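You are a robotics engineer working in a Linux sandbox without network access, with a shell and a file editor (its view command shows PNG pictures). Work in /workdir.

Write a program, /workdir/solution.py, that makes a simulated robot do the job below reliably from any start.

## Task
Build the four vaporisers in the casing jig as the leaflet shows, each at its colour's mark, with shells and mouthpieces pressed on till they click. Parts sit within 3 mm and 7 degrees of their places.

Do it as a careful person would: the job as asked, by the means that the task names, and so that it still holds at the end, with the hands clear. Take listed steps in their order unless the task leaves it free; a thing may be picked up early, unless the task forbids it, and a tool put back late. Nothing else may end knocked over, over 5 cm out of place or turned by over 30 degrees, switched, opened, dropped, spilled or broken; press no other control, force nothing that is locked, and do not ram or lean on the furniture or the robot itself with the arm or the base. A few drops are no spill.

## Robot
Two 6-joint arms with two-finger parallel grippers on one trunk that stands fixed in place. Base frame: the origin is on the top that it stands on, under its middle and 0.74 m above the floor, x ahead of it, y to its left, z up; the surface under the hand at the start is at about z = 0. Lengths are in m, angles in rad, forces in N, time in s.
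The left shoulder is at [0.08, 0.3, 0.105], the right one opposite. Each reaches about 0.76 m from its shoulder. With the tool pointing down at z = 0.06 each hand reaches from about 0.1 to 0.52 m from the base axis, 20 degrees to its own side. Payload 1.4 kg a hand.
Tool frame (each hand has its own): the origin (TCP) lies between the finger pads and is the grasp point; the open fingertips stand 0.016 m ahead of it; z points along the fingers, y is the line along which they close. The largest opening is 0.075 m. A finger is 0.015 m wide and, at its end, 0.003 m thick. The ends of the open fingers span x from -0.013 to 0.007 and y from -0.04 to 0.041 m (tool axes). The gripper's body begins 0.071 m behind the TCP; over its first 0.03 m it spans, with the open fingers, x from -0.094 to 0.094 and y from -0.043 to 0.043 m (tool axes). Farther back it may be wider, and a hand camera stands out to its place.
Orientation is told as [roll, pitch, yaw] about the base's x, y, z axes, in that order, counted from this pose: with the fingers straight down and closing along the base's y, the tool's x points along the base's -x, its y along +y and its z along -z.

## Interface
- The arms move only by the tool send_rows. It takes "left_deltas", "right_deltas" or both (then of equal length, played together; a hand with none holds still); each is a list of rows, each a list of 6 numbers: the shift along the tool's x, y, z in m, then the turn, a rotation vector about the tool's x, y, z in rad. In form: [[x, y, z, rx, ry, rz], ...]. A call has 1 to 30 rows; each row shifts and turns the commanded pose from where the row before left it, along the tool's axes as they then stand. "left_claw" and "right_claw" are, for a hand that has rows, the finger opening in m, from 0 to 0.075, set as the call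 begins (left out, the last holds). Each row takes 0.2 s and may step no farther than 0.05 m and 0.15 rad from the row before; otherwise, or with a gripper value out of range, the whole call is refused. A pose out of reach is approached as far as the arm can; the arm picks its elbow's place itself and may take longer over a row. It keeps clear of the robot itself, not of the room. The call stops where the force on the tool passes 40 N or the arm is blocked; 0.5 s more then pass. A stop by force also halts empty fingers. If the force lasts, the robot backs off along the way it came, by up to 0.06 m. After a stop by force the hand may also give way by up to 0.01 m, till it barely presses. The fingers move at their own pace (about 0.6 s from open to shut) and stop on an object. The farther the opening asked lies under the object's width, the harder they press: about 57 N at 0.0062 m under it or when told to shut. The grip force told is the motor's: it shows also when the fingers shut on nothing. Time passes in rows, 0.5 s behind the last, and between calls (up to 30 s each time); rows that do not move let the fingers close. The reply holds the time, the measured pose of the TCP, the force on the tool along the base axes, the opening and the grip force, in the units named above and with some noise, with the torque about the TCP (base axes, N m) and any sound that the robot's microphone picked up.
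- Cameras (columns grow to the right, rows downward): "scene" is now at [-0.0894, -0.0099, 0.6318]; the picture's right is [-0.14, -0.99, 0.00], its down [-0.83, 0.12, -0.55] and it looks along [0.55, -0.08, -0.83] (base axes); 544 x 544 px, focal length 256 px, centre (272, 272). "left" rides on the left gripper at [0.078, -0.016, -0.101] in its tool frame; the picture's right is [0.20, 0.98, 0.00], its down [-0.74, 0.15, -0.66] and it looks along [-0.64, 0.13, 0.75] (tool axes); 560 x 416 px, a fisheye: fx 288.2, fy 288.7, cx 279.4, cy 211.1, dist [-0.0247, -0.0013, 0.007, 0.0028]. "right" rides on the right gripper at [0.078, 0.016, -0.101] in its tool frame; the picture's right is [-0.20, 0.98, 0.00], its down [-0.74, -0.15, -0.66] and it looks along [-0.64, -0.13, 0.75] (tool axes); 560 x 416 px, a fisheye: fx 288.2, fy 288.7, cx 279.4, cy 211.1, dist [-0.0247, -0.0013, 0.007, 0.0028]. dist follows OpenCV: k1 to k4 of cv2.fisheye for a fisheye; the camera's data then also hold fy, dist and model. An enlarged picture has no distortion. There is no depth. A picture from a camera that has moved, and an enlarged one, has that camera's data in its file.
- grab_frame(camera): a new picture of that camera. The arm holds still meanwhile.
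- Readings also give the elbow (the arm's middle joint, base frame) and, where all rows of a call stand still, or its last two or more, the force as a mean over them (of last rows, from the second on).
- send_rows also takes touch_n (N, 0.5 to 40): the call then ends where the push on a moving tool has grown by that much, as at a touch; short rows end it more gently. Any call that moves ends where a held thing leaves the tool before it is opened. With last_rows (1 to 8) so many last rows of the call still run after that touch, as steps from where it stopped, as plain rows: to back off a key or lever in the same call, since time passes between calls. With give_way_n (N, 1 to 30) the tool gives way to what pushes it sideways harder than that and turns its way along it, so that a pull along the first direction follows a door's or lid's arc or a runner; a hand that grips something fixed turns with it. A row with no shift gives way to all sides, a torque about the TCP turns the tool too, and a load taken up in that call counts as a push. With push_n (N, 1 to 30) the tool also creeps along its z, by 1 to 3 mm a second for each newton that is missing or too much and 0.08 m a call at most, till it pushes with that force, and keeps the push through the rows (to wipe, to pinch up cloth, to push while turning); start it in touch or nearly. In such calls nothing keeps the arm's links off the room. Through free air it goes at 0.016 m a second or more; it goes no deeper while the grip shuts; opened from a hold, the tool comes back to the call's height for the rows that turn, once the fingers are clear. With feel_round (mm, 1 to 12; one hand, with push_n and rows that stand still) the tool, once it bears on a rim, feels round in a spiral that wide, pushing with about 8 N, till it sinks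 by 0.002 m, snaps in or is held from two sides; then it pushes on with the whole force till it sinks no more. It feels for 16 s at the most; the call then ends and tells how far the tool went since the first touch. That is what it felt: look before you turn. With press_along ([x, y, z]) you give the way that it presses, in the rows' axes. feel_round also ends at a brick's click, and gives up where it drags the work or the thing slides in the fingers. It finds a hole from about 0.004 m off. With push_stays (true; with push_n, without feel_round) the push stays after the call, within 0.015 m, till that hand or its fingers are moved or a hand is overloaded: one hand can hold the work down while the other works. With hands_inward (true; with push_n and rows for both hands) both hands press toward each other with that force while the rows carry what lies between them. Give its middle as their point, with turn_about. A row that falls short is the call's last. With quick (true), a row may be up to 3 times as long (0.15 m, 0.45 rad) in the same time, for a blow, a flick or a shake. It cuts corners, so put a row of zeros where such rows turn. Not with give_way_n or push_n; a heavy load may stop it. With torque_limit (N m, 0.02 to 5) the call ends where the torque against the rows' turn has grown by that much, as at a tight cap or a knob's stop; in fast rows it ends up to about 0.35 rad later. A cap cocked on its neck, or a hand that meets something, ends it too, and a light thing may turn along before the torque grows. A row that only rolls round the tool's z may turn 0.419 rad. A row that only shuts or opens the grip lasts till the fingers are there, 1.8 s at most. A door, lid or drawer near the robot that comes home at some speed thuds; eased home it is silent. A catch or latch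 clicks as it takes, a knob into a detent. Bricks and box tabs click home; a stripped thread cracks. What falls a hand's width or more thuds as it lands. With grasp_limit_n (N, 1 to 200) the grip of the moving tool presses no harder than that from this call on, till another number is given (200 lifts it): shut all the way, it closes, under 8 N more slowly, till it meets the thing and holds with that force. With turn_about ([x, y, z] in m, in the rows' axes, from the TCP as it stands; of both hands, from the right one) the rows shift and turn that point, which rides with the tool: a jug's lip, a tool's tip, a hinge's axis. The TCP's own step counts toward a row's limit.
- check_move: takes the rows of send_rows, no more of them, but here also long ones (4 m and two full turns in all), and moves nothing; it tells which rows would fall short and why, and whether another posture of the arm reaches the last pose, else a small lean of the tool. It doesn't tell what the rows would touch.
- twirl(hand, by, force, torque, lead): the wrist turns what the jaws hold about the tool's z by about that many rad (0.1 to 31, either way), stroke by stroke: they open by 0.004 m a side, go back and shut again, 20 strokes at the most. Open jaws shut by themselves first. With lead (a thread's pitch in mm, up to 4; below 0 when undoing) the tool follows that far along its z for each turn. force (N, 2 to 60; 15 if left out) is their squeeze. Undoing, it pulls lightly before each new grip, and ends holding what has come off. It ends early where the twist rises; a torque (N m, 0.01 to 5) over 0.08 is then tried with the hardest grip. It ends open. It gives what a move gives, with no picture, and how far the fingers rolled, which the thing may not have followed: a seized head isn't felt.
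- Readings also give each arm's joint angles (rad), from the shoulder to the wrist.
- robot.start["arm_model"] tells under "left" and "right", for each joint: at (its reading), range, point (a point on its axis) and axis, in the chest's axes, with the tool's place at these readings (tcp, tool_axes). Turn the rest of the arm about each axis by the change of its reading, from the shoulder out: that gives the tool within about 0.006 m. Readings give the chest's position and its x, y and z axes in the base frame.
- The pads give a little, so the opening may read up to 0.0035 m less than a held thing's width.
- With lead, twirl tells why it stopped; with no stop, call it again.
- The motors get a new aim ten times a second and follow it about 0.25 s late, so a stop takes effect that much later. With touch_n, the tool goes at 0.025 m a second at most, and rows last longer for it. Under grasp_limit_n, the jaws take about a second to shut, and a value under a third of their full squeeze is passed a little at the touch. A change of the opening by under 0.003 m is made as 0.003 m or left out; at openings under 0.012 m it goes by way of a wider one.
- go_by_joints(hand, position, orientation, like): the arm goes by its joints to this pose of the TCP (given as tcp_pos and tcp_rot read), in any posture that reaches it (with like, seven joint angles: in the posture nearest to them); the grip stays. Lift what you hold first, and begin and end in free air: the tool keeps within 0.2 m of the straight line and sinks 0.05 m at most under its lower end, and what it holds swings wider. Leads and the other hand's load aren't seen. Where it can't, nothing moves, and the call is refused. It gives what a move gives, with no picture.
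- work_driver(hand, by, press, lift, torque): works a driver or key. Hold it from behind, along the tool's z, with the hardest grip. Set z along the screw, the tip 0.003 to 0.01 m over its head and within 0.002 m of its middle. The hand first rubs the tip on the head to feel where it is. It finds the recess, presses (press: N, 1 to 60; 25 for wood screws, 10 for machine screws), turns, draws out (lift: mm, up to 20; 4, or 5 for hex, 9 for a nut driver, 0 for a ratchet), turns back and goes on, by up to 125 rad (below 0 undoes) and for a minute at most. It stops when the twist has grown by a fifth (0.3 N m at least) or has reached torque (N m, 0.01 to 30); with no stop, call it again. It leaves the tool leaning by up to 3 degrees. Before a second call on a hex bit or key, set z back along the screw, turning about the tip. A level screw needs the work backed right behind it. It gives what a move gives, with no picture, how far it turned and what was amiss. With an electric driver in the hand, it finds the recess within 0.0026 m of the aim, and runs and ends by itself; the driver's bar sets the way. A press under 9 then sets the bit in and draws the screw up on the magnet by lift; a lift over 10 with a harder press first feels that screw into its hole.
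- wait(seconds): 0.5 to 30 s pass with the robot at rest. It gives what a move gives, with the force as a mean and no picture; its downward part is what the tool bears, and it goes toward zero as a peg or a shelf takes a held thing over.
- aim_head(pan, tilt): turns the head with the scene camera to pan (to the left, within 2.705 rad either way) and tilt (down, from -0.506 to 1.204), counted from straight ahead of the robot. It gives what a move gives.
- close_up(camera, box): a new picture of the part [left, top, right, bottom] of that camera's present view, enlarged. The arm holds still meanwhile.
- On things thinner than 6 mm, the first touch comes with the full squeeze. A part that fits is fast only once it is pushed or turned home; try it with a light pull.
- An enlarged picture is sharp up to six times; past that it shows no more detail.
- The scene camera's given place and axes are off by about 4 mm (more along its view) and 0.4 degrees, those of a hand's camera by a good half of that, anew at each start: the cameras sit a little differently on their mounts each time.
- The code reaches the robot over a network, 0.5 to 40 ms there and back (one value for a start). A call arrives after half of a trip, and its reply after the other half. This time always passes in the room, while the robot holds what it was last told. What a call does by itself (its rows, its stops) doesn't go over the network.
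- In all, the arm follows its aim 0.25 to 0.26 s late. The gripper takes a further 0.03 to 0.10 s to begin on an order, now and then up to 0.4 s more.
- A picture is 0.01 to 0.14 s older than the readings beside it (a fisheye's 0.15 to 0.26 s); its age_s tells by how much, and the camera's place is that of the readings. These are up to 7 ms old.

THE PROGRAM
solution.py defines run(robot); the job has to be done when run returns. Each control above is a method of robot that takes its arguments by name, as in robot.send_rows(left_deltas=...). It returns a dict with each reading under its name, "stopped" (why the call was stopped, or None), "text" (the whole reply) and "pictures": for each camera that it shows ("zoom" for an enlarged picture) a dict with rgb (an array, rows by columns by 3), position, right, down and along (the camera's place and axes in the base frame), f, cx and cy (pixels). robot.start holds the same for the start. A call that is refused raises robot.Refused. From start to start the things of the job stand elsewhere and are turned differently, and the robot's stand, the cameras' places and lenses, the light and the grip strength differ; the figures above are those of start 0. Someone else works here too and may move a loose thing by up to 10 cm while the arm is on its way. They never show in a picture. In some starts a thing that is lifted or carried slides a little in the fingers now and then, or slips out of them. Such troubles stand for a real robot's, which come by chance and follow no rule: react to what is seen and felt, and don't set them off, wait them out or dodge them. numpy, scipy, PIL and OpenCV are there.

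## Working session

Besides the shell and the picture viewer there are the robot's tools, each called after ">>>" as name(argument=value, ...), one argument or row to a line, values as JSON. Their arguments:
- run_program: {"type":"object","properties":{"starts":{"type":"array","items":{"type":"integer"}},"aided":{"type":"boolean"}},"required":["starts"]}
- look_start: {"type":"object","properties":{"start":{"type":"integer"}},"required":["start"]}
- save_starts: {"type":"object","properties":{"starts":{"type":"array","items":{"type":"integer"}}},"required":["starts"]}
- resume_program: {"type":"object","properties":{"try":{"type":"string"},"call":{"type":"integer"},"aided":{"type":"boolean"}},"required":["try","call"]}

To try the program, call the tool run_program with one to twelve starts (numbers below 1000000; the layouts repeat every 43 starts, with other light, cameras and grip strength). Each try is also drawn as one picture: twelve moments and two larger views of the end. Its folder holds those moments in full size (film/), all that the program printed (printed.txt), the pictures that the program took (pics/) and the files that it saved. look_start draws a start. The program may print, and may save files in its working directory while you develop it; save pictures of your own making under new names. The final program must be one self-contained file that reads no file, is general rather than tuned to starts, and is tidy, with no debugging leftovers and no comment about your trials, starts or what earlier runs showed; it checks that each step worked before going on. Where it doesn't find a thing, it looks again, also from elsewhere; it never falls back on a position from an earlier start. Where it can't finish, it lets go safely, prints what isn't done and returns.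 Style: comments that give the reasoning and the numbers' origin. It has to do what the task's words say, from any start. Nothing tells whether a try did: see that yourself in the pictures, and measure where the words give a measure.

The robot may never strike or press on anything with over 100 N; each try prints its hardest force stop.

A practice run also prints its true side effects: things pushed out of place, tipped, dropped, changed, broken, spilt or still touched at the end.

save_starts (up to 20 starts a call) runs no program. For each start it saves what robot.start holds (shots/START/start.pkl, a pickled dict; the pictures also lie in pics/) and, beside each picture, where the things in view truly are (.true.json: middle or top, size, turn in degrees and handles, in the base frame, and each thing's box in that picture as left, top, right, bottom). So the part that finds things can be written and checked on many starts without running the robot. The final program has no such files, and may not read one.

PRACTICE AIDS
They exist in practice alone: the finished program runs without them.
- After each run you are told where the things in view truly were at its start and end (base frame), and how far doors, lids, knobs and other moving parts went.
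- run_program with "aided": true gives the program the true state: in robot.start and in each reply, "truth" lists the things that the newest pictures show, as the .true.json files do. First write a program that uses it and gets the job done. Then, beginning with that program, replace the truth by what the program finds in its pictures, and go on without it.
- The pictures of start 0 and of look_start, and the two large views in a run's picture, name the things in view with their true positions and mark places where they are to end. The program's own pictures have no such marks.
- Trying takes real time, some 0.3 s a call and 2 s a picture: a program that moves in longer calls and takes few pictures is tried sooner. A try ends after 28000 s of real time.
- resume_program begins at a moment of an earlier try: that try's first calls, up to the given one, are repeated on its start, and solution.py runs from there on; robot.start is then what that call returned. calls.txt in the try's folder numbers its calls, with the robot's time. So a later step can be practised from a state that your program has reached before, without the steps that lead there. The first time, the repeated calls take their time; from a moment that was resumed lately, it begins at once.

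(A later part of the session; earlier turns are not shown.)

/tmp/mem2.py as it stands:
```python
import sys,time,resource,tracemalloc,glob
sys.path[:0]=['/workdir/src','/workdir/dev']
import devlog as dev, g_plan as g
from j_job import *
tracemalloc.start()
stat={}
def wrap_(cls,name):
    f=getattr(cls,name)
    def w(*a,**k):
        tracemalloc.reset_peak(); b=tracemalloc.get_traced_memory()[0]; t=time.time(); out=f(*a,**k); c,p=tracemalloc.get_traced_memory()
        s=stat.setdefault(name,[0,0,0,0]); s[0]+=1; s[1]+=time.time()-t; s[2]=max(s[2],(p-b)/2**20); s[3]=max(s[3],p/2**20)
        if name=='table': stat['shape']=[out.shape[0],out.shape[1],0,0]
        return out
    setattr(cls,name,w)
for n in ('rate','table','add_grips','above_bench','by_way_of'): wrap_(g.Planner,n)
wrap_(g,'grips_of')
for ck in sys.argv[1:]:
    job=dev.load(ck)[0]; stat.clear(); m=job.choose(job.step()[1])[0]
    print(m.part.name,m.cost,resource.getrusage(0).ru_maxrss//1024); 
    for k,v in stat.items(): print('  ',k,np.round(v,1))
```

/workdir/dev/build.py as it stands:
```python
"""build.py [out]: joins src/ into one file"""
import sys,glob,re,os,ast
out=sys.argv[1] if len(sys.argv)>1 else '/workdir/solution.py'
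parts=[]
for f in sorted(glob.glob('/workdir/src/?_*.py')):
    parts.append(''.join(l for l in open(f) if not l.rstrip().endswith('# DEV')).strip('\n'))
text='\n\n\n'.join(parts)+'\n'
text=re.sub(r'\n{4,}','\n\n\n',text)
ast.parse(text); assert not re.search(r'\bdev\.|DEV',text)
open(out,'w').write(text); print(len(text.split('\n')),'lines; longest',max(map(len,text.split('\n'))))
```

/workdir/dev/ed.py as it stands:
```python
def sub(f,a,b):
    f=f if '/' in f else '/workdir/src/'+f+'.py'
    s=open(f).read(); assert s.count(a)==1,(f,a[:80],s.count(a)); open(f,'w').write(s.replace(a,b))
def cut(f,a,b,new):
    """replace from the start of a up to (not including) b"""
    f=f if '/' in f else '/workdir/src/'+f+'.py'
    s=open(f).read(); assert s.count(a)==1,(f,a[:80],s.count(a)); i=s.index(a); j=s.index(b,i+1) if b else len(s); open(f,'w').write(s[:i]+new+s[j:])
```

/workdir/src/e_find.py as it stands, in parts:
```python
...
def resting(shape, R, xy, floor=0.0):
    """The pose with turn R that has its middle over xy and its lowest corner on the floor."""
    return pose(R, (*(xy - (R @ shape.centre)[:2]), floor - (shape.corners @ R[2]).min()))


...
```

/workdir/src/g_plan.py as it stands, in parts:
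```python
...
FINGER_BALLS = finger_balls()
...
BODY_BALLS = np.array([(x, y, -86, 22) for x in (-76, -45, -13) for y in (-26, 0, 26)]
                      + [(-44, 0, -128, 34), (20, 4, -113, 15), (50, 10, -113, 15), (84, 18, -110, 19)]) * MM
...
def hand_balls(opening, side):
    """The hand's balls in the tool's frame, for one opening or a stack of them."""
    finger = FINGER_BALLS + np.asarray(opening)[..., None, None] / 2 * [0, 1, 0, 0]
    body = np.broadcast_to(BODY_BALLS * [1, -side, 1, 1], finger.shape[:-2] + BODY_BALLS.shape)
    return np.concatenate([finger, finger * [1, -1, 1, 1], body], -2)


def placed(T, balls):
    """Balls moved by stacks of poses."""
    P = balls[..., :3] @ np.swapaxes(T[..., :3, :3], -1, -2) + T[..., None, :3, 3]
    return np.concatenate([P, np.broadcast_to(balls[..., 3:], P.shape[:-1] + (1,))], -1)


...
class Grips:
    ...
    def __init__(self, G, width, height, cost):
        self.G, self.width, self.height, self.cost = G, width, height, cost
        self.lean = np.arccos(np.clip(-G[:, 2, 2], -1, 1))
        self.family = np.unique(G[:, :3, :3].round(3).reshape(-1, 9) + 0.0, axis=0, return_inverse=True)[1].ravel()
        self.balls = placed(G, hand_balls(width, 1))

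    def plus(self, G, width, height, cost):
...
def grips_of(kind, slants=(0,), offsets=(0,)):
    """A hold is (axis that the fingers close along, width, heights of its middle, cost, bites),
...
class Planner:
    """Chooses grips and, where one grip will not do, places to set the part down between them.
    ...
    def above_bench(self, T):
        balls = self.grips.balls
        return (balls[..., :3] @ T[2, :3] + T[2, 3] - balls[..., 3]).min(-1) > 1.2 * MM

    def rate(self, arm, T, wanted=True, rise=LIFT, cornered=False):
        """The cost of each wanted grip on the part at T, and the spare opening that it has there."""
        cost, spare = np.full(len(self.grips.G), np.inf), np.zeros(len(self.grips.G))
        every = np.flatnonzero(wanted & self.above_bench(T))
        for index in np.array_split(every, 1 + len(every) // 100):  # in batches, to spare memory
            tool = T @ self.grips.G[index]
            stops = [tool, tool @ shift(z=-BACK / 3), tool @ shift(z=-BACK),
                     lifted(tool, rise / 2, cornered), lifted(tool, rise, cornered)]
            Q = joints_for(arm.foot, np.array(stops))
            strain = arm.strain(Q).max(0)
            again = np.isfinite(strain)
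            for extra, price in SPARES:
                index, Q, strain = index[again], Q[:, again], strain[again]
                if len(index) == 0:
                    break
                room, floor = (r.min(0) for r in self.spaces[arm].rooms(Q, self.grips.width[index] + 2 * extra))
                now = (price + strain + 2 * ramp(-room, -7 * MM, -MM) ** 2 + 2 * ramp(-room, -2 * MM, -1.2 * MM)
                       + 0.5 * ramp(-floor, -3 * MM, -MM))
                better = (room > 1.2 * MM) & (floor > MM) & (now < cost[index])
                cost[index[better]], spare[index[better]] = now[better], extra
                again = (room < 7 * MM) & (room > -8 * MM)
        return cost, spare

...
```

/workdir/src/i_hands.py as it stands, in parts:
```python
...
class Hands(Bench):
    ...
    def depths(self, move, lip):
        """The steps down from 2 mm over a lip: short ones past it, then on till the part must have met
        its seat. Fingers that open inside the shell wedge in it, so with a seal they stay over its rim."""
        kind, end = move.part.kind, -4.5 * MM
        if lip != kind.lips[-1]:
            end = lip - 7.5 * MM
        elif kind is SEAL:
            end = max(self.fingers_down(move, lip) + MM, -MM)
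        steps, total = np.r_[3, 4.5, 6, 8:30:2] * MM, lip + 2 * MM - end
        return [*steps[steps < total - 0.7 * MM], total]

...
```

```bash
cd /workdir && python3 - <<'E'
import sys; sys.path.insert(0,'/workdir/dev')
from ed import *
sub('g_plan','''        self.balls = placed(G, hand_balls(width, 1))
''','')
sub('g_plan','''        balls = self.grips.balls
        return (balls[..., :3] @ T[2, :3] + T[2, 3] - balls[..., 3]).min(-1) > 1.2 * MM
''','''        """Which grips keep the hand off the bench, with the part at T. The lower finger is the one that counts."""
        x, y, z, height = (T[2] @ self.grips.G).T  # the way up in the tool's axes, and the tool's height
        rise = np.stack([x, -np.abs(y), z, -np.ones(len(x))], 1)
        fingers = (rise @ FINGER_BALLS.T).min(1) - np.abs(y) * self.grips.width / 2
        return height + np.minimum(fingers, (rise @ BODY_BALLS.T).min(1)) > 1.2 * MM
''')
sub('i_hands','''            end = lip - 7.5 * MM
''','''            end = lip - 11 * MM
''')
E
grep -n "\.balls" src/*.py; cd /tmp/x_start23; export OMP_NUM_THREADS=1 OPENBLAS_NUM_THREADS=1; python3 /tmp/mem2.py $(ls /workdir/runs/031_start54/ck*.pkl | head -n 1) /workdir/runs/030_start23/ck0575.pkl; python3 - <<'E'
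import sys; sys.path.insert(0,'/workdir/src')
from g_plan import *
class P: pass
rng=np.random.default_rng(0)
for k in STEPS:
    p=P(); p.grips=grips_of(k); sh=next(iter(k.shapes.values())); d=n=0
    for R,_ in k.rests:
        T=resting(sh,rz(1.0)@R,np.zeros(2)); b=placed(p.grips.G,hand_balls(p.grips.width,1))
        old=(b[...,:3]@T[2,:3]+T[2,3]-b[...,3]).min(-1)>1.2*MM; new=Planner.above_bench(p,T); d+=(old!=new).sum(); n+=old.sum()
    print(k.name,n,d)
E
```

```text
purple end cap -0.013847676634757361 168
   grips_of [5.  1.5 0.8 8.7]
   above_bench [96.   0.   0.4 49. ]
   rate [72.   8.5 13.7 60.5]
   add_grips [ 1.   0.7  4.  11.1]
   table [ 4.   1.6  7.8 43.2]
   shape [5400  324    0    0]
   by_way_of [ 1.   4.5 42.  49.2]
blue shell 7.682654542526814 259
   grips_of [ 3.  10.6 11.4 23.6]
   above_bench [ 34.    0.    6.6 106.1]
   rate [ 22.    6.5  12.1 117.4]
   add_grips [ 2.   4.3  9.7 24.3]
   table [ 4.   0.8 16.5 91.7]
   shape [2268 1731    0    0]
   by_way_of [  1.    1.9  91.4 106.1]
end cap 260 0
core 2784 84
shell 1458 0
top seal 281 0
mouthpiece 581 0
```

```bash
cd /workdir && python3 - <<'E'
import sys; sys.path.insert(0,'/workdir/dev')
from ed import *
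cut('g_plan','''        """Which grips keep the hand off the bench''','''    def rate(self''','''        """Which grips keep the hand off the bench, with the part at T."""
        up, shut = T[2] @ self.grips.G, hand_balls(0.0, 1)  # the way up in the tool's axes, and the tool's height
        heights = up[:, :3] @ shut[:, :3].T + up[:, 3:] - shut[:, 3]
        heights[:, :-len(BODY_BALLS)] -= np.abs(up[:, 1:2]) * self.grips.width[:, None] / 2  # opened, one finger is lower
        return heights.min(1) > 1.2 * MM

''')
E
cd /tmp/x_start23; export OMP_NUM_THREADS=1 OPENBLAS_NUM_THREADS=1; python3 /tmp/mem2.py /workdir/runs/030_start23/ck0575.pkl | head -n 1; cd /workdir; for s in 23 44 54; do echo "== $s"; n=$(grep -n "not where it was seen" runs/031_start$s/dev.txt | cut -d: -f1); sed -n "$((n-7)),$((n+12))p" runs/031_start$s/dev.txt | grep -vE "   jig \(|rack|leaflet|lid |jig sup|sink" | cut -c1-150; done
```

```text
blue shell 7.369413434953581 254
== 23
 698 1005    #99 blue shell sup 0.14 n 296
 698 1005    sharp 0.09 surprise 1.8 (-0.3 3.0 1.8)mm (3.3 2.0 -5.1)deg
 698 1008 found blue shell [296. 181.  12.] tilt 90 askew
 698 1008    #100 scene; missing []
 698 1010    band 0.06 0.09
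 698 1010    #101 blue shell sup 0.16 n 293
 698 1010    sharp 0.10 surprise 1.9 (0.5 2.9 1.4)mm (1.4 1.1 -7.1)deg
 698 1010 TROUBLE the blue shell is not where it was seen
 707 1021 found blue shell [280. 207.  12.] tilt 90 
 707 1021    #102 scene; missing []
 707 1021    CK 553 stock 404 MB
 707 1027 MOVE blue shell left cost 2.6 width 38 height 60 lean 60 via tilt 0 at [160.  55.]
 716 1033    band 0.00 0.78
 716 1033    #103 blue shell sup 0.95 n 293
 716 1033    sharp 0.86 surprise 1.1 (1.3 1.8 -1.2)mm (-0.4 0.0 -0.1)deg
 719 1035    closing (-0.3 -0.1 -0.4)mm (0.2 -0.2 -0.1)deg [-0.1 -1.2 -0.2]
== 44
1239 1902    #175 purple mouthpiece sup 0.88 n 236
1239 1902    sharp 0.71 surprise 0.7 (-0.1 0.7 -0.5)mm (0.1 0.1 -0.2)deg
1239 1906 MOVE purple mouthpiece right cost 4.0 width 38 height 9 lean 60 via tilt 24 at [ 411. -284.]
1249 1914    #176 purple mouthpiece sup 0.43 n 215
1249 1914    sharp 0.33 surprise 1.1 (0.1 -0.3 -0.7)mm (0.6 -0.2 0.1)deg
1249 1916    #177 scene; missing ['purple mouthpiece']
1249 1916    #178 scene; missing ['purple mouthpiece']
1249 1916 TROUBLE the purple mouthpiece is not where it was seen
1254 1925    doubt red mouthpiece 0.55 73 (1.1 0.9 -1.5)mm (-0.8 1.5 -0.6)deg
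1254 1926 found purple mouthpiece [ 386. -242.   10.] tilt 111 
1254 1926    #179 scene; missing ['purple mouthpiece']
1258 1930 found purple mouthpiece [ 385. -241.   10.] tilt 111 
1258 1930    #180 scene; missing []
1258 1930    CK 983 stock 568 MB
1258 1933 MOVE purple mouthpiece right cost 3.9 width 38 height 9 lean 72 via tilt 24 at [ 319. -241.]
1266 1939    #181 purple mouthpiece sup 0.93 n 287
== 54
 392  670    #40 blue end cap sup 0.99 n 226
 392  670    sharp 0.87 surprise 0.9 (-0.1 0.1 -0.7)mm (0.0 0.2 0.6)deg
 392  672 MOVE blue end cap right cost -0.2 width 24 height 8 lean 0 final
 402  681    #41 blue end cap sup 0.08 n 224
 402  681    sharp 0.06 surprise 0.2 (-0.0 0.2 0.1)mm (-0.0 -0.1 0.0)deg
 402  683    #42 scene; missing ['blue end cap']
 402  684    #43 scene; missing ['blue end cap']
 402  684 TROUBLE the blue end cap is not where it was seen
 407  694 found blue end cap [133.  57.   9.] tilt 0 
 407  694    #44 scene; missing []
 407  694    CK 200 stock 506 MB
 407  695 MOVE blue end cap left cost 0.1 width 24 height 8 lean 6 final
 414  700    #45 blue end cap sup 0.96 n 221
 414  700    sharp 0.87 surprise 0.9 (-0.6 -1.9 -0.4)mm (0.1 -0.1 -0.4)deg
 416  702    closing (-0.0 0.1 0.5)mm (-0.1 -0.0 -0.1)deg [-0.4 -0.4  0.5]
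 417  703    width 22.6 of 24.0 59.1 [-0.17  0.39  1.79]
```

```bash
cd /workdir && cp -r src hist/src_0200 && python3 dev/build.py && cp solution.py hist/solution_0200.py && cp dev/stub.py solution.py && cat dev/cfg.py
```

```text
2733 lines; longest 130
LIMIT=9000
DROPS={}
```

>>> run_program(
  starts=[52,53,55,56,57,58,61,62,68,66],
)

```text
start 52: the program ran to its end; ended at 1503 s after 1084 calls; force stops 0; side effects: none; picture: runs/032_start52/film.png
truly, at the start (base frame, m): red end cap middle [0.183, 0.036, 0.009], turned -170.0 degrees; padded core middle [0.224, -0.052, 0.04], turned -71.0 degrees; top seal middle [0.481, -0.13, 0.007], turned 66.0 degrees; yellow end cap middle [0.187, 0.168, 0.009], turned 177.0 degrees; padded core middle [0.476, -0.06, 0.04], turned -108.0 degrees; top seal middle [0.415, -0.284, 0.007], turned -23.0 degrees; blue end cap middle [0.148, 0.299, 0.009], turned 21.0 degrees; padded core middle [0.241, -0.191, 0.04], turned 15.0 degrees; top seal middle [0.134, -0.097, 0.007], turned 169.0 degrees; purple end cap middle [0.087, -0.014, 0.009], turned -165.0 degrees; padded core middle [0.332, 0.175, 0.009], turned 171.0 degrees; top seal middle [0.367, -0.37, 0.007], turned 55.0 degrees; red shell middle [0.424, 0.22, 0.012], turned 2.0 degrees; red mouthpiece middle [0.421, -0.191, 0.01], turned -111.0 degrees; yellow shell middle [0.246, 0.294, 0.012], turned 9.0 degrees; yellow mouthpiece middle [0.354, -0.251, 0.01], turned 28.0 degrees
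truly, at the end (base frame, m): red end cap middle [0.303, 0.083, 0.015], turned 90.0 degrees; padded core middle [0.303, 0.083, 0.049], turned -90.0 degrees; top seal middle [0.304, -0.041, 0.087], turned 90.0 degrees; yellow end cap middle [0.303, 0.021, 0.015], turned 90.0 degrees; padded core middle [0.302, 0.021, 0.049], turned -90.0 degrees; top seal middle [0.303, 0.021, 0.087], turned 91.0 degrees; blue end cap middle [0.303, -0.041, 0.015], turned 90.0 degrees; padded core middle [0.303, -0.041, 0.049], turned -90.0 degrees; top seal middle [0.303, 0.083, 0.087], turned 91.0 degrees; purple end cap middle [0.303, -0.103, 0.015], turned 89.0 degrees; padded core middle [0.304, -0.103, 0.049], turned -91.0 degrees; top seal middle [0.304, -0.103, 0.087], turned 89.0 degrees; red shell middle [0.303, 0.083, 0.053], turned -89.0 degrees; red mouthpiece middle [0.303, 0.083, 0.1], turned -89.0 degrees; yellow shell middle [0.303, 0.021, 0.053], turned -89.0 degrees; yellow mouthpiece middle [0.303, 0.021, 0.1], turned -89.0 degrees
All four vaporisers are built.

start 53: the program ran to its end; ended at 1279 s after 962 calls; force stops 0; side effects: none; picture: runs/032_start53/film.png
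truly, at the start (base frame, m): red end cap middle [0.093, 0.033, 0.009], turned 63.0 degrees; padded core middle [0.368, 0.142, 0.04], turned -96.0 degrees; top seal middle [0.157, -0.03, 0.007], turned 164.0 degrees; yellow end cap middle [0.138, 0.107, 0.009], turned 52.0 degrees; padded core middle [0.072, 0.156, 0.04], turned 133.0 degrees; top seal middle [0.432, -0.149, 0.007], turned 89.0 degrees; blue end cap middle [0.224, 0.202, 0.009], turned 77.0 degrees; padded core middle [0.267, -0.021, 0.046], turned 150.0 degrees; top seal middle [0.199, 0.019, 0.007], turned -73.0 degrees; purple end cap middle [0.49, 0.37, 0.009], turned 21.0 degrees; padded core middle [0.351, 0.042, 0.015], turned 89.0 degrees; top seal middle [0.227, 0.108, 0.007], turned -22.0 degrees; red shell middle [0.477, 0.215, 0.012], turned 164.0 degrees; red mouthpiece middle [0.346, -0.136, 0.01], turned -158.0 degrees; yellow shell middle [0.308, 0.344, 0.012], turned -40.0 degrees; yellow mouthpiece middle [0.484, -0.162, 0.01], turned 100.0 degrees
truly, at the end (base frame, m): red end cap middle [0.303, 0.133, 0.015], turned 90.0 degrees; padded core middle [0.303, 0.133, 0.049], turned -90.0 degrees; top seal middle [0.303, 0.132, 0.087], turned 90.0 degrees; yellow end cap middle [0.303, 0.071, 0.015], turned 92.0 degrees; padded core middle [0.303, 0.009, 0.049], turned -91.0 degrees; top seal middle [0.303, 0.009, 0.087], turned 89.0 degrees; blue end cap middle [0.303, 0.009, 0.015], turned 89.0 degrees; padded core middle [0.303, 0.071, 0.049], turned -88.0 degrees; top seal middle [0.303, 0.071, 0.087], turned -86.0 degrees; padded core middle [0.303, -0.053, 0.049], turned -89.0 degrees; top seal middle [0.303, -0.053, 0.087], turned -90.0 degrees; red shell middle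 [0.303, 0.133, 0.053], turned -90.0 degrees; red mouthpiece middle [0.303, 0.133, 0.1], turned -89.0 degrees; yellow shell middle [0.303, 0.071, 0.053], turned 92.0 degrees; yellow mouthpiece middle [0.303, 0.071, 0.1], turned 93.0 degrees; blue shell middle [0.303, 0.009, 0.053], turned -90.0 degrees
All four vaporisers are built.

start 55: the program ran to its end; ended at 1345 s after 1064 calls; force stops 0; side effects: none; picture: runs/032_start55/film.png
truly, at the start (base frame, m): red end cap middle [0.26, 0.405, 0.009], turned 107.0 degrees; padded core middle [0.149, 0.417, 0.04], turned 17.0 degrees; top seal middle [0.207, 0.164, 0.007], turned 42.0 degrees; yellow end cap middle [0.214, 0.087, 0.009], turned 85.0 degrees; padded core middle [0.316, -0.099, 0.04], turned 30.0 degrees; top seal middle [0.143, 0.056, 0.007], turned 138.0 degrees; blue end cap middle [0.358, 0.217, 0.009], turned -151.0 degrees; padded core middle [0.133, -0.037, 0.04], turned -160.0 degrees; top seal middle [0.219, -0.029, 0.007], turned -131.0 degrees; purple end cap middle [0.179, 0.251, 0.009], turned -1.0 degrees; padded core middle [0.231, 0.218, 0.04], turned -98.0 degrees; top seal middle [0.131, -0.229, 0.007], turned -137.0 degrees; red shell middle [0.448, 0.276, 0.012], turned -93.0 degrees; red mouthpiece middle [0.468, -0.083, 0.01], turned -69.0 degrees; yellow shell middle [0.296, 0.317, 0.012], turned -144.0 degrees; yellow mouthpiece middle [0.504, -0.203, 0.01], turned -68.0 degrees
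truly, at the end (base frame, m): red end cap middle [0.303, 0.183, 0.015], turned 91.0 degrees; padded core middle [0.303, -0.004, 0.049], turned -89.0 degrees; top seal middle [0.304, 0.06, 0.087], turned -89.0 degrees; yellow end cap middle [0.303, 0.121, 0.015], turned 91.0 degrees; padded core middle [0.304, 0.06, 0.049], turned -89.0 degrees; top seal middle [0.303, 0.183, 0.087], turned 92.0 degrees; padded core middle [0.303, 0.121, 0.049], turned -89.0 degrees; top seal middle [0.303, 0.12, 0.087], turned -89.0 degrees; purple end cap middle [0.303, -0.003, 0.015], turned -90.0 degrees; padded core middle [0.303, 0.184, 0.049], turned -89.0 degrees; red shell middle [0.303, 0.183, 0.053], turned 91.0 degrees; red mouthpiece middle [0.303, 0.183, 0.1], turned -89.0 degrees; yellow shell middle [0.303, 0.121, 0.053], turned 91.0 degrees; yellow mouthpiece middle [0.303, 0.121, 0.1], turned -88.0 degrees; blue shell middle [0.303, 0.059, 0.053], turned -90.0 degrees; blue mouthpiece middle [0.303, 0.059, 0.1], turned -89.0 degrees
Looking again: the red end cap slipped out of the left hand.
Looking again: the fingers did not get hold of the core.
All four vaporisers are built.

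start 56: the program ran to its end; ended at 1333 s after 1012 calls; force stops 0; side effects: none; picture: runs/032_start56/film.png
truly, at the start (base frame, m): red end cap middle [0.384, 0.069, 0.009], turned 138.0 degrees; padded core middle [0.332, -0.189, 0.028], turned -4.0 degrees; top seal middle [0.211, -0.442, 0.007], turned -121.0 degrees; yellow end cap middle [0.12, 0.063, 0.009], turned 19.0 degrees; padded core middle [0.286, 0.071, 0.04], turned -4.0 degrees; top seal middle [0.166, -0.241, 0.007], turned 0.0 degrees; blue end cap middle [0.133, -0.004, 0.009], turned -17.0 degrees; padded core middle [0.292, -0.395, 0.04], turned 102.0 degrees; top seal middle [0.423, -0.259, 0.007], turned -92.0 degrees; purple end cap middle [0.159, -0.147, 0.009], turned -125.0 degrees; padded core middle [0.116, -0.081, 0.04], turned -170.0 degrees; top seal middle [0.345, -0.331, 0.007], turned 163.0 degrees; red shell middle [0.425, 0.158, 0.012], turned -165.0 degrees; red mouthpiece middle [0.426, -0.323, 0.01], turned 5.0 degrees; yellow shell middle [0.1, 0.136, 0.012], turned -79.0 degrees; yellow mouthpiece middle [0.402, -0.385, 0.01], turned 106.0 degrees
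truly, at the end (base frame, m): padded core middle [0.254, -0.203, 0.049], turned -89.0 degrees; top seal middle [0.253, -0.141, 0.087], turned 90.0 degrees; yellow end cap middle [0.253, -0.079, 0.015], turned 90.0 degrees; padded core middle [0.253, -0.141, 0.049], turned -90.0 degrees; top seal middle [0.254, -0.203, 0.087], turned -89.0 degrees; blue end cap middle [0.253, -0.141, 0.015], turned 90.0 degrees; padded core middle [0.252, -0.079, 0.049], turned -90.0 degrees; top seal middle [0.253, -0.079, 0.087], turned 88.0 degrees; purple end cap middle [0.253, -0.203, 0.015], turned -90.0 degrees; padded core middle [0.253, -0.017, 0.049], turned -90.0 degrees; top seal middle [0.253, -0.017, 0.087], turned -93.0 degrees; red shell middle [0.253, -0.017, 0.053], turned -91.0 degrees; red mouthpiece middle [0.253, -0.017, 0.1], turned 88.0 degrees; yellow shell middle [0.253, -0.079, 0.053], turned -91.0 degrees; yellow mouthpiece middle [0.253, -0.079, 0.1], turned 88.0 degrees; blue shell middle [0.253, -0.141, 0.053], turned -90.0 degrees
Looking again: the purple mouthpiece does not go home.
All four vaporisers are built.

start 57: the program ran to its end; ended at 1433 s after 1049 calls; force stops 0; side effects: none; picture: runs/032_start57/film.png
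truly, at the start (base frame, m): red end cap middle [0.328, 0.358, 0.009], turned -24.0 degrees; padded core middle [0.343, 0.414, 0.04], turned -27.0 degrees; top seal middle [0.192, -0.233, 0.007], turned 56.0 degrees; padded core middle [0.264, 0.194, 0.046], turned -161.0 degrees; top seal middle [0.143, -0.142, 0.007], turned 143.0 degrees; blue end cap middle [0.108, 0.083, 0.009], turned -79.0 degrees; padded core middle [0.031, -0.079, 0.04], turned 29.0 degrees; top seal middle [0.477, -0.031, 0.007], turned -81.0 degrees; purple end cap middle [0.36, 0.161, 0.009], turned -64.0 degrees; padded core middle [0.16, 0.127, 0.04], turned 60.0 degrees; top seal middle [0.204, 0.065, 0.007], turned 79.0 degrees; red shell middle [0.441, 0.273, 0.012], turned 140.0 degrees; red mouthpiece middle [0.342, -0.105, 0.01], turned 77.0 degrees; yellow shell middle [0.262, 0.394, 0.012], turned -177.0 degrees; yellow mouthpiece middle [0.445, -0.097, 0.01], turned 124.0 degrees; blue shell middle [0.375, 0.285, 0.037], turned -95.0 degrees
truly, at the end (base frame, m): red end cap middle [0.303, 0.183, 0.015], turned -90.0 degrees; padded core middle [0.304, 0.184, 0.049], turned -90.0 degrees; yellow end cap middle [0.303, 0.121, 0.015], turned 90.0 degrees; padded core middle [0.303, 0.06, 0.049], turned -91.0 degrees; blue end cap middle [0.303, 0.059, 0.015], turned -90.0 degrees; top seal middle [0.303, 0.059, 0.087], turned -91.0 degrees; purple end cap middle [0.303, -0.003, 0.015], turned -90.0 degrees; padded core middle [0.303, 0.122, 0.049], turned -90.0 degrees; top seal middle [0.303, 0.183, 0.087], turned 92.0 degrees; red shell middle [0.303, 0.183, 0.053], turned 91.0 degrees; red mouthpiece middle [0.303, 0.183, 0.1], turned -88.0 degrees; yellow shell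 middle [0.303, 0.121, 0.053], turned 91.0 degrees; yellow mouthpiece middle [0.303, 0.121, 0.1], turned 92.0 degrees; blue shell middle [0.303, 0.059, 0.053], turned 89.0 degrees; blue mouthpiece middle [0.303, 0.059, 0.1], turned -90.0 degrees; purple shell middle [0.303, -0.003, 0.053], turned -89.0 degrees
All four vaporisers are built.

start 58: the program ran to its end; ended at 1367 s after 1048 calls; force stops 0; side effects: none; picture: runs/032_start58/film.png
truly, at the start (base frame, m): red end cap middle [0.177, 0.438, 0.009], turned -23.0 degrees; padded core middle [0.341, 0.252, 0.04], turned -170.0 degrees; top seal middle [0.162, 0.167, 0.007], turned 134.0 degrees; yellow end cap middle [0.347, 0.121, 0.009], turned 94.0 degrees; padded core middle [0.265, 0.027, 0.046], turned 146.0 degrees; top seal middle [0.231, -0.18, 0.007], turned 113.0 degrees; blue end cap middle [0.154, 0.259, 0.009], turned -62.0 degrees; padded core middle [0.36, 0.055, 0.04], turned -15.0 degrees; top seal middle [0.403, -0.165, 0.007], turned 158.0 degrees; purple end cap middle [0.21, -0.002, 0.009], turned -19.0 degrees; padded core middle [0.194, 0.091, 0.009], turned 101.0 degrees; top seal middle [0.173, -0.154, 0.007], turned -107.0 degrees; red shell middle [0.451, 0.271, 0.012], turned -65.0 degrees; red mouthpiece middle [0.417, -0.103, 0.01], turned 5.0 degrees; yellow shell middle [0.225, 0.315, 0.012], turned -9.0 degrees; yellow mouthpiece middle [0.531, -0.183, 0.01], turned 149.0 degrees
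truly, at the end (base frame, m): red end cap middle [0.303, 0.183, 0.015], turned 91.0 degrees; top seal middle [0.303, 0.184, 0.087], turned 91.0 degrees; yellow end cap middle [0.303, 0.121, 0.015], turned 90.0 degrees; padded core middle [0.303, 0.122, 0.049], turned -90.0 degrees; top seal middle [0.303, -0.003, 0.087], turned 92.0 degrees; blue end cap middle [0.303, 0.059, 0.015], turned -91.0 degrees; padded core middle [0.303, 0.184, 0.049], turned -90.0 degrees; top seal middle [0.303, 0.059, 0.087], turned -91.0 degrees; purple end cap middle [0.303, -0.003, 0.015], turned 92.0 degrees; padded core middle [0.303, -0.003, 0.049], turned -89.0 degrees; red shell middle [0.303, 0.183, 0.053], turned -89.0 degrees; red mouthpiece middle [0.303, 0.183, 0.1], turned -89.0 degrees; yellow shell middle [0.303, 0.121, 0.053], turned -90.0 degrees; yellow mouthpiece middle [0.303, 0.121, 0.1], turned -89.0 degrees; blue shell middle [0.303, 0.059, 0.053], turned -91.0 degrees; blue mouthpiece middle [0.303, 0.059, 0.1], turned -90.0 degrees
All four vaporisers are built.

start 61: the program ran to its end; ended at 1254 s after 1006 calls; force stops 0; side effects: none; picture: runs/032_start61/film.png
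truly, at the start (base frame, m): red end cap middle [0.262, -0.242, 0.009], turned -89.0 degrees; padded core middle [0.324, -0.55, 0.04], turned 2.0 degrees; top seal middle [0.227, -0.329, 0.007], turned -6.0 degrees; yellow end cap middle [0.178, -0.305, 0.009], turned 96.0 degrees; padded core middle [0.221, -0.425, 0.04], turned -159.0 degrees; top seal middle [0.327, -0.604, 0.007], turned 61.0 degrees; blue end cap middle [0.041, -0.151, 0.009], turned -161.0 degrees; padded core middle [0.217, -0.472, 0.04], turned -18.0 degrees; top seal middle [0.353, -0.434, 0.007], turned 15.0 degrees; purple end cap middle [0.307, -0.135, 0.009], turned -22.0 degrees; padded core middle [0.509, -0.705, 0.04], turned 85.0 degrees; top seal middle [0.174, -0.646, 0.007], turned -84.0 degrees; red shell middle [0.474, -0.225, 0.012], turned 60.0 degrees; red mouthpiece middle [0.437, -0.576, 0.01], turned 132.0 degrees; yellow shell middle [0.388, -0.184, 0.012], turned 39.0 degrees; blue shell middle [0.366, -0.253, 0.012], turned -45.0 degrees
truly, at the end (base frame, m): red end cap middle [0.303, -0.317, 0.015], turned 90.0 degrees; padded core middle [0.303, -0.379, 0.049], turned -90.0 degrees; top seal middle [0.302, -0.503, 0.087], turned 90.0 degrees; yellow end cap middle [0.303, -0.379, 0.015], turned 91.0 degrees; padded core middle [0.304, -0.44, 0.049], turned -90.0 degrees; top seal middle [0.304, -0.441, 0.087], turned 90.0 degrees; blue end cap middle [0.303, -0.441, 0.015], turned 90.0 degrees; padded core middle [0.303, -0.317, 0.049], turned -90.0 degrees; top seal middle [0.303, -0.379, 0.087], turned -91.0 degrees; purple end cap middle [0.303, -0.503, 0.015], turned -91.0 degrees; padded core middle [0.303, -0.503, 0.049], turned -90.0 degrees;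 top seal middle [0.303, -0.317, 0.087], turned -91.0 degrees; red shell middle [0.303, -0.317, 0.053], turned 90.0 degrees; red mouthpiece middle [0.303, -0.317, 0.1], turned 90.0 degrees; yellow shell middle [0.303, -0.379, 0.053], turned 90.0 degrees; yellow mouthpiece middle [0.303, -0.379, 0.1], turned -91.0 degrees
All four vaporisers are built.

start 62: the program ran to its end; ended at 1353 s after 1059 calls; force stops 0; side effects: none; picture: runs/032_start62/film.png
truly, at the start (base frame, m): red end cap middle [0.141, -0.015, 0.009], turned 53.0 degrees; padded core middle [0.359, -0.204, 0.04], turned -23.0 degrees; top seal middle [0.171, -0.277, 0.007], turned 116.0 degrees; yellow end cap middle [0.173, -0.365, 0.009], turned -178.0 degrees; padded core middle [0.139, -0.466, 0.04], turned -134.0 degrees; top seal middle [0.252, -0.579, 0.007], turned 116.0 degrees; blue end cap middle [0.184, -0.097, 0.009], turned -120.0 degrees; padded core middle [0.481, -0.416, 0.04], turned -12.0 degrees; top seal middle [0.222, -0.285, 0.007], turned -171.0 degrees; purple end cap middle [0.193, -0.223, 0.009], turned 54.0 degrees; padded core middle [0.204, -0.19, 0.012], turned -89.0 degrees; top seal middle [0.29, -0.47, 0.007], turned 174.0 degrees; red shell middle [0.403, -0.125, 0.012], turned 62.0 degrees; red mouthpiece middle [0.4, -0.503, 0.01], turned -68.0 degrees; yellow shell middle [0.367, -0.02, 0.012], turned 117.0 degrees; yellow mouthpiece middle [0.401, -0.665, 0.01], turned -85.0 degrees
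truly, at the end (base frame, m): red end cap middle [0.303, -0.217, 0.015], turned -91.0 degrees; padded core middle [0.303, -0.218, 0.049], turned -90.0 degrees; top seal middle [0.303, -0.403, 0.087], turned -89.0 degrees; yellow end cap middle [0.303, -0.279, 0.015], turned -90.0 degrees; padded core middle [0.303, -0.341, 0.049], turned -90.0 degrees; top seal middle [0.303, -0.217, 0.087], turned -91.0 degrees; blue end cap middle [0.303, -0.341, 0.015], turned 89.0 degrees; padded core middle [0.303, -0.28, 0.049], turned -90.0 degrees; top seal middle [0.303, -0.341, 0.087], turned -91.0 degrees; purple end cap middle [0.303, -0.403, 0.015], turned 91.0 degrees; padded core middle [0.303, -0.402, 0.049], turned -89.0 degrees; top seal middle [0.302, -0.279, 0.087], turned -90.0 degrees; red shell middle [0.303, -0.217, 0.053], turned 90.0 degrees; red mouthpiece middle [0.303, -0.217, 0.1], turned -91.0 degrees; yellow shell middle [0.303, -0.279, 0.053], turned 90.0 degrees; yellow mouthpiece middle [0.303, -0.279, 0.1], turned -90.0 degrees
Looking again: the purple end cap does not sit in the fingers as it should.
All four vaporisers are built.

start 68: the program ran to its end; ended at 1396 s after 1041 calls; force stops 0; side effects: none; picture: runs/032_start68/film.png
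truly, at the start (base frame, m): red end cap middle [0.185, -0.001, 0.009], turned 178.0 degrees; padded core middle [0.368, -0.179, 0.04], turned -179.0 degrees; top seal middle [0.289, -0.434, 0.007], turned 169.0 degrees; yellow end cap middle [0.245, -0.025, 0.009], turned 111.0 degrees; padded core middle [0.47, -0.177, 0.04], turned 136.0 degrees; top seal middle [0.239, -0.366, 0.007], turned -1.0 degrees; blue end cap middle [0.168, 0.088, 0.009], turned -22.0 degrees; padded core middle [0.474, -0.25, 0.04], turned -68.0 degrees; top seal middle [0.142, -0.507, 0.007], turned 141.0 degrees; purple end cap middle [0.186, -0.229, 0.009], turned 168.0 degrees; padded core middle [0.199, -0.447, 0.04], turned 75.0 degrees; top seal middle [0.15, -0.313, 0.007], turned 58.0 degrees; red shell middle [0.451, 0.022, 0.012], turned -114.0 degrees; red mouthpiece middle [0.468, -0.375, 0.01], turned 3.0 degrees; yellow shell middle [0.348, 0.076, 0.012], turned -43.0 degrees; yellow mouthpiece middle [0.456, -0.442, 0.01], turned 84.0 degrees
truly, at the end (base frame, m): red end cap middle [0.303, -0.117, 0.015], turned -92.0 degrees; padded core middle [0.303, -0.117, 0.049], turned -92.0 degrees; top seal middle [0.303, -0.179, 0.087], turned -91.0 degrees; yellow end cap middle [0.303, -0.179, 0.015], turned 89.0 degrees; padded core middle [0.303, -0.241, 0.049], turned -90.0 degrees; top seal middle [0.303, -0.241, 0.087], turned 90.0 degrees; blue end cap middle [0.303, -0.241, 0.015], turned 90.0 degrees; padded core middle [0.303, -0.304, 0.049], turned -91.0 degrees; purple end cap middle [0.303, -0.303, 0.015], turned -91.0 degrees; padded core middle [0.303, -0.179, 0.049], turned -91.0 degrees; red shell middle [0.303, -0.117, 0.053], turned 88.0 degrees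; red mouthpiece middle [0.303, -0.117, 0.1], turned -93.0 degrees; yellow shell middle [0.303, -0.179, 0.053], turned 89.0 degrees; yellow mouthpiece middle [0.303, -0.179, 0.1], turned -92.0 degrees; blue shell middle [0.303, -0.241, 0.053], turned 90.0 degrees; blue mouthpiece middle [0.303, -0.241, 0.1], turned -91.0 degrees
Looking again: the left arm stopped on its way: stopped in row 17 (left hand): the arm was blocked; the commanded pose is now the measured one.
All four vaporisers are built.

start 66: the program ran to its end; ended at 1386 s after 1021 calls; force stops 0; side effects: none; picture: runs/032_start66/film.png
truly, at the start (base frame, m): red end cap middle [0.226, 0.164, 0.009], turned 52.0 degrees; padded core middle [0.434, 0.17, 0.04], turned -180.0 degrees; yellow end cap middle [0.198, 0.226, 0.009], turned 147.0 degrees; padded core middle [0.3, -0.255, 0.04], turned 77.0 degrees; top seal middle [0.183, -0.195, 0.007], turned -87.0 degrees; blue end cap middle [0.33, 0.213, 0.009], turned -2.0 degrees; padded core middle [0.441, -0.048, 0.04], turned 100.0 degrees; top seal middle [0.118, 0.006, 0.007], turned 160.0 degrees; purple end cap middle [0.305, -0.064, 0.009], turned -62.0 degrees; padded core middle [0.213, -0.421, 0.04], turned -148.0 degrees; top seal middle [0.433, -0.23, 0.007], turned 9.0 degrees; red shell middle [0.425, 0.096, 0.012], turned 58.0 degrees; red mouthpiece middle [0.361, -0.246, 0.01], turned -147.0 degrees; yellow shell middle [0.388, 0.223, 0.037], turned -68.0 degrees; yellow mouthpiece middle [0.475, -0.311, 0.01], turned -118.0 degrees; blue shell middle [0.305, 0.009, 0.012], turned -172.0 degrees
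truly, at the end (base frame, m): red end cap middle [0.253, 0.033, 0.015], turned -91.0 degrees; yellow end cap middle [0.253, -0.029, 0.015], turned -90.0 degrees; padded core middle [0.253, -0.029, 0.049], turned -90.0 degrees; top seal middle [0.253, -0.091, 0.087], turned -92.0 degrees; top seal middle [0.252, -0.029, 0.087], turned -90.0 degrees; purple end cap middle [0.253, -0.153, 0.015], turned 89.0 degrees; top seal middle [0.253, 0.033, 0.087], turned 89.0 degrees; red shell middle [0.253, 0.033, 0.053], turned 90.0 degrees; red mouthpiece middle [0.253, 0.033, 0.1], turned 89.0 degrees; yellow shell middle [0.253, -0.029, 0.053], turned -90.0 degrees; yellow mouthpiece middle [0.253, -0.029, 0.1], turned 90.0 degrees; blue shell middle [0.253, -0.091, 0.053], turned -90.0 degrees; blue mouthpiece middle [0.253, -0.091, 0.1], turned -90.0 degrees; purple shell middle [0.253, -0.153, 0.053], turned -90.0 degrees; purple mouthpiece middle [0.253, -0.153, 0.1], turned -91.0 degrees; clear cover middle [0.292, 0.355, 0.061], turned 0.0 degrees
All four vaporisers are built.
```

```bash
cd /workdir; for s in 52 53 55 56 57 58 61 62 68 66; do echo -n "$s $(grep " CK " runs/032_start$s/dev.txt | sed -n '1p;$p' | awk '{print $(NF-1)}' | xargs); "; done; echo; n=$(grep -n "TROUBLE the left arm stopped" runs/032_start68/dev.txt | cut -d: -f1); sed -n "$((n-14)),$((n+22))p" runs/032_start68/dev.txt | grep -vE "   jig \(|rack|leaflet|lid |jig sup|sink" | cut -c1-220
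```

```text
52 320 404; 53 320 395; 55 319 387; 56 320 427; 57 321 376; 58 319 355; 61 236 298; 62 278 387; 68 285 378; 66 319 411; 
 702 1213    lowered True lip 7.4 (-0.2 -0.7 -1.0)mm (-0.1 0.1 0.0)deg [0.2 0.  6.2]
 703 1214       press (0.0 0.0 -1.3)mm (0.0 0.0 0.0)deg [ 0.8 -0.1 10.5] []
 704 1216       press (0.1 0.5 -1.9)mm (0.0 0.0 0.0)deg [-0.9 -0.5 16. ] []
 705 1217    ! heard: snap
 705 1217       press (0.1 -0.3 -2.8)mm (0.0 0.0 0.0)deg [ 0.2 -1.  17.2] ['snap']
 709 1223    #108 built sup 0.98 n 444 sup 0.95 n 289
 709 1223    built (-0.8 0.1 -1.1)mm (-0.6 0.1 0.3)deg mark 0.00 []
 709 1223    CK 521 built blue shell 364 MB
 709 1233 MOVE purple shell left cost 7.8 width 38 height 36 lean 66 via tilt 90 at [412. -37.]
 726 1251    ! the left forearm leant on something, up to 10 N
 726 1251    ! stopped in row 17 (left hand): the arm was blocked; the commanded pose is now the measured one
 726 1251 TROUBLE the left arm stopped on its way: stopped in row 17 (left hand): the arm was blocked; the commanded pose is now the measured one
 731 1261    #109 scene; missing []
 731 1261    CK 536 stock 364 MB
 731 1267 MOVE purple shell left cost 8.1 width 39 height 60 lean 90 via tilt 90 at [412. -37.]
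 742 1276    band 0.00 0.80
 742 1276    #110 purple shell sup 0.98 n 298
 742 1276    sharp 0.87 surprise 1.6 (-1.9 1.5 -1.8)mm (0.3 -0.6 -0.5)deg
 746 1279    closing (-0.7 1.2 1.0)mm (0.1 -0.0 0.1)deg [ 0.6 -1.8  7.4]
 748 1281    width 36.5 of 38.9 54.0 [-1.27  0.07  2.81]
 749 1285    in hand (0.7 0.7 -1.0)mm (0.6 -0.2 -0.6)deg step (0.7 0.7 -1.0)mm (0.6 -0.2 -0.6)deg sharp 0.83
 749 1285    #111 held sup 0.96 n 261
 749 1286    carry 5 rows, top 68
 751 1292    in hand (0.8 0.8 -1.1)mm (0.5 -0.1 -0.6)deg step (0.1 0.1 -0.1)mm (-0.1 0.0 -0.0)deg sharp 0.80
 751 1292    #112 held sup 0.94 n 262
 751 1292    CK 550 over place purple shell 364 MB
```

```bash
cd /workdir && n=$(grep -n "does not go home" runs/032_start56/dev.txt | cut -d: -f1); sed -n "$((n-48)),$((n+40))p" runs/032_start56/dev.txt | grep -vE "   jig \(|rack|leaflet|lid |jig sup" | cut -c1-150
```

```text
1046 1868 MOVE purple mouthpiece right cost 4.8 width 38 height 9 lean 72 via tilt 24 at [134. -86.]
1059 1878    #146 purple mouthpiece sup 0.90 n 287
1059 1878    sharp 0.74 surprise 1.0 (-1.3 0.3 -1.7)mm (-1.1 0.0 -0.3)deg
1063 1881    closing (-0.6 0.4 0.1)mm (-0.2 -0.1 -0.2)deg [-2.7 -4.3  6.8]
1064 1882    width 36.7 of 38.0 57.0 [-0.98 -1.64  3.06]
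1066 1886    in hand (-0.3 -0.3 -0.4)mm (-0.0 0.7 -0.3)deg step (-0.3 -0.3 -0.4)mm (-0.0 0.7 -0.3)deg sharp 0.72
1066 1886    #147 held sup 0.87 n 273
1066 1939    carry 25 rows, top 197
1087 1948    in hand (-0.4 -0.2 -0.3)mm (0.1 0.6 -0.1)deg step (-0.0 0.1 0.1)mm (0.2 -0.0 0.1)deg sharp 0.75
1087 1948    #148 held sup 0.91 n 275
1087 1948    CK 811 over place purple mouthpiece 427 MB
1090 1950       sink 2.0 (-0.9 0.5 -2.5)mm (0.1 -0.0 0.1)deg [-0.1 -0.4  0.3]
1090 1951       sink 3.5 (-0.5 0.3 -4.1)mm (-0.0 0.1 0.1)deg [ 0.4 -0.4  3.1]
1094 1956    #149 purple mouthpiece sup 0.76 n 253
1094 1956    sharp 0.63 surprise 0.8 (-0.1 0.4 -0.5)mm (0.4 -0.1 1.7)deg
1094 1964 MOVE purple mouthpiece right cost 0.4 width 10 height 27 lean 12 final
1107 1976    #150 purple mouthpiece sup 0.89 n 228
1107 1976    sharp 0.76 surprise 2.1 (1.4 -2.2 -0.8)mm (0.0 -0.0 -0.8)deg
1110 1979    closing (0.1 0.2 -1.0)mm (-0.5 0.1 -0.0)deg [ 1.  -0.7 -0.4]
1111 1980    width 9.5 of 10.4 56.9 [ 0.14 -0.02  1.87]
1112 1983    in hand (-0.5 -0.2 0.3)mm (0.3 -0.9 0.3)deg step (-0.5 -0.2 0.3)mm (0.3 -0.9 0.3)deg sharp 0.74
1112 1983    #151 held sup 0.93 n 186
1112 1987    carry 13 rows, top 163
1117 1991    CK 829 hover purple mouthpiece 427 MB
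1117 1993    in hand (-0.4 0.5 0.1)mm (-1.0 -0.8 -0.3)deg step (0.1 0.7 -0.2)mm (-1.3 0.1 -0.6)deg sharp 0.57
1117 1993    base (-0.4 -0.1 -0.1)mm (-0.2 -1.0 -0.2)deg
1117 1993    #152 aim sup 0.99 n 359 sup 0.81 n 190 sup 0.91 n 254
1119 1998    still 0.75 0.49 30 moved 0.77 0.57 38 (-0.2 -0.9 -3.1)mm (2.5 -1.5 0.8)deg
1119 1998    in hand (-0.2 0.8 -0.2)mm (-1.3 -1.1 -0.4)deg step (0.3 1.0 -0.5)mm (-1.6 -0.2 -0.6)deg sharp 0.49
1119 1998    base (-0.5 -0.1 -0.2)mm (-0.2 -1.1 -0.1)deg
1119 1998    #153 aim sup 0.98 n 335 sup 0.75 n 193 sup 0.94 n 237
1121 2000    peck 0 (0.2 -0.4 6.6)mm (-0.1 0.1 -0.1)deg [-0.2  0.3  0.6]
1122 2002       sink 3.0 (-0.6 -1.7 -3.1)mm (0.2 -0.3 -0.1)deg [-0.9 -0.6 -0.9]
1123 2003       sink 4.5 (-0.4 -1.4 -4.2)mm (0.2 -0.2 -0.1)deg [-0.4 -0.4  2.2]
1124 2005       sink 6.0 (-0.7 -1.8 -4.7)mm (0.0 -0.2 -0.2)deg [ 0.  -0.5  6.3]
1124 2005    lowered True lip 5.0 (1.8 -0.5 2.3)mm (0.2 0.0 -0.2)deg [ 0.  -0.5  6.3]
1125 2006       press (-1.1 -3.1 1.6)mm (0.0 0.0 0.0)deg [0.8 0.4 9.8] []
1126 2008       press (-1.3 -4.1 1.5)mm (0.0 0.0 0.0)deg [ 0.2  1.  14.3] []
1127 2009       press (-2.7 -3.9 1.0)mm (0.0 0.0 0.0)deg [ 0.5 -0.6 18.7] []
1128 2011       press (-2.4 -5.0 0.3)mm (0.0 0.0 0.0)deg [-1.4  0.8 21.7] []
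1129 2012       press (-3.3 -4.9 -0.9)mm (0.0 0.0 0.0)deg [-0.2 -0.1 21.2] []
1130 2014       press (-4.1 -5.4 -1.3)mm (0.0 0.0 0.0)deg [-0.2 -0.1 23.2] []
1131 2016       press (-5.3 -5.6 -2.9)mm (0.0 0.0 0.0)deg [-0.5  0.3 24.9] []
1132 2018       press (-5.4 -5.9 -3.3)mm (0.0 0.0 0.0)deg [ 0.7  0.2 30.5] []
1132 2020       press (-5.7 -5.6 -3.4)mm (0.0 0.0 0.0)deg [ 0.6  0.6 30.4] []
1133 2022       press (-5.0 -5.0 -4.0)mm (0.0 0.0 0.0)deg [ 0.2  0.4 35.6] []
1137 2027 TROUBLE the purple mouthpiece does not go home
1147 2045    #154 built sup 0.97 n 326 sup 0.86 n 221
1147 2045    built (0.3 1.2 -0.0)mm (-0.2 0.0 0.4)deg mark 0.00 []
1147 2045    #155 scene; missing []
1147 2045    CK 865 stock 427 MB
1147 2057 MOVE purple mouthpiece right cost 2.2 width 23 height 24 lean 12 final
1162 2069    #156 purple mouthpiece sup 0.88 n 216
1162 2069    sharp 0.77 surprise 0.9 (-0.3 0.1 -0.8)mm (-0.0 -0.1 -0.0)deg
1165 2071    closing (0.1 -0.3 -0.9)mm (-0.1 0.0 -0.2)deg [-0.1  1.8 -0.8]
1166 2072    width 21.6 of 23.0 56.6 [-0.53  0.34  3.33]
1166 2072    CK 873 hover purple mouthpiece 427 MB
1166 2074    in hand (-1.3 0.1 0.8)mm (0.1 -0.8 -0.0)deg step (-1.3 0.1 0.8)mm (0.1 -0.8 -0.0)deg sharp 0.66
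1166 2075    base (-0.2 -0.2 -1.2)mm (-0.0 0.9 0.5)deg
1166 2075    #157 aim sup 0.98 n 437 sup 0.84 n 177 sup 0.96 n 193
1167 2077       sink 2.0 (-0.2 0.3 -0.3)mm (0.1 -0.1 0.1)deg [-1.6  0.8  7.2]
1167 2077    lowered True lip 5.0 (-0.7 0.0 1.0)mm (0.6 0.1 -0.1)deg [-1.6  0.8  7.2]
1168 2079       press (-0.4 1.1 0.4)mm (0.0 0.0 0.0)deg [-0.1 -0.8 14.8] []
1169 2081    ! heard: snap
1169 2081       press (-0.7 0.8 -0.8)mm (0.0 0.0 0.0)deg [-0.1 -0.6 14.2] ['snap']
1173 2087    #158 built sup 0.98 n 430 sup 0.87 n 218
1173 2087    built (-0.2 1.0 -0.6)mm (0.1 0.1 0.3)deg mark 0.00 []
1173 2087    CK 881 built purple mouthpiece 427 MB
1173 2105 MOVE yellow mouthpiece right cost 6.1 width 38 height 9 lean 114 via tilt 111 at [ 407. -397.]
1184 2114    #159 yellow mouthpiece sup 0.94 n 245
1184 2114    sharp 0.85 surprise 0.8 (1.4 -0.4 -1.1)mm (-0.4 -0.2 0.4)deg
1187 2116    closing (-0.0 -0.1 -0.1)mm (0.2 -0.3 -0.0)deg [-1.   0.   0.8]
1188 2117    width 36.7 of 38.0 56.8 [-0.53  0.16  0.04]
1190 2121    in hand (-0.5 -0.1 -0.4)mm (0.1 0.2 -0.1)deg step (-0.5 -0.1 -0.4)mm (0.1 0.2 -0.1)deg sharp 0.74
1190 2121    #160 held sup 0.88 n 230
1190 2122    carry 18 rows, top 67
1194 2130    in hand (-0.5 -0.2 -0.3)mm (0.1 0.3 0.0)deg step (-0.0 -0.0 0.1)mm (0.0 0.0 0.1)deg sharp 0.74
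1194 2130    #161 held sup 0.91 n 230
1194 2130    CK 892 over place yellow mouthpiece 427 MB
1197 2133       sink 2.0 (-0.1 -0.6 -3.1)mm (-0.0 -0.0 -0.1)deg [-0.5  0.4  0.5]
```

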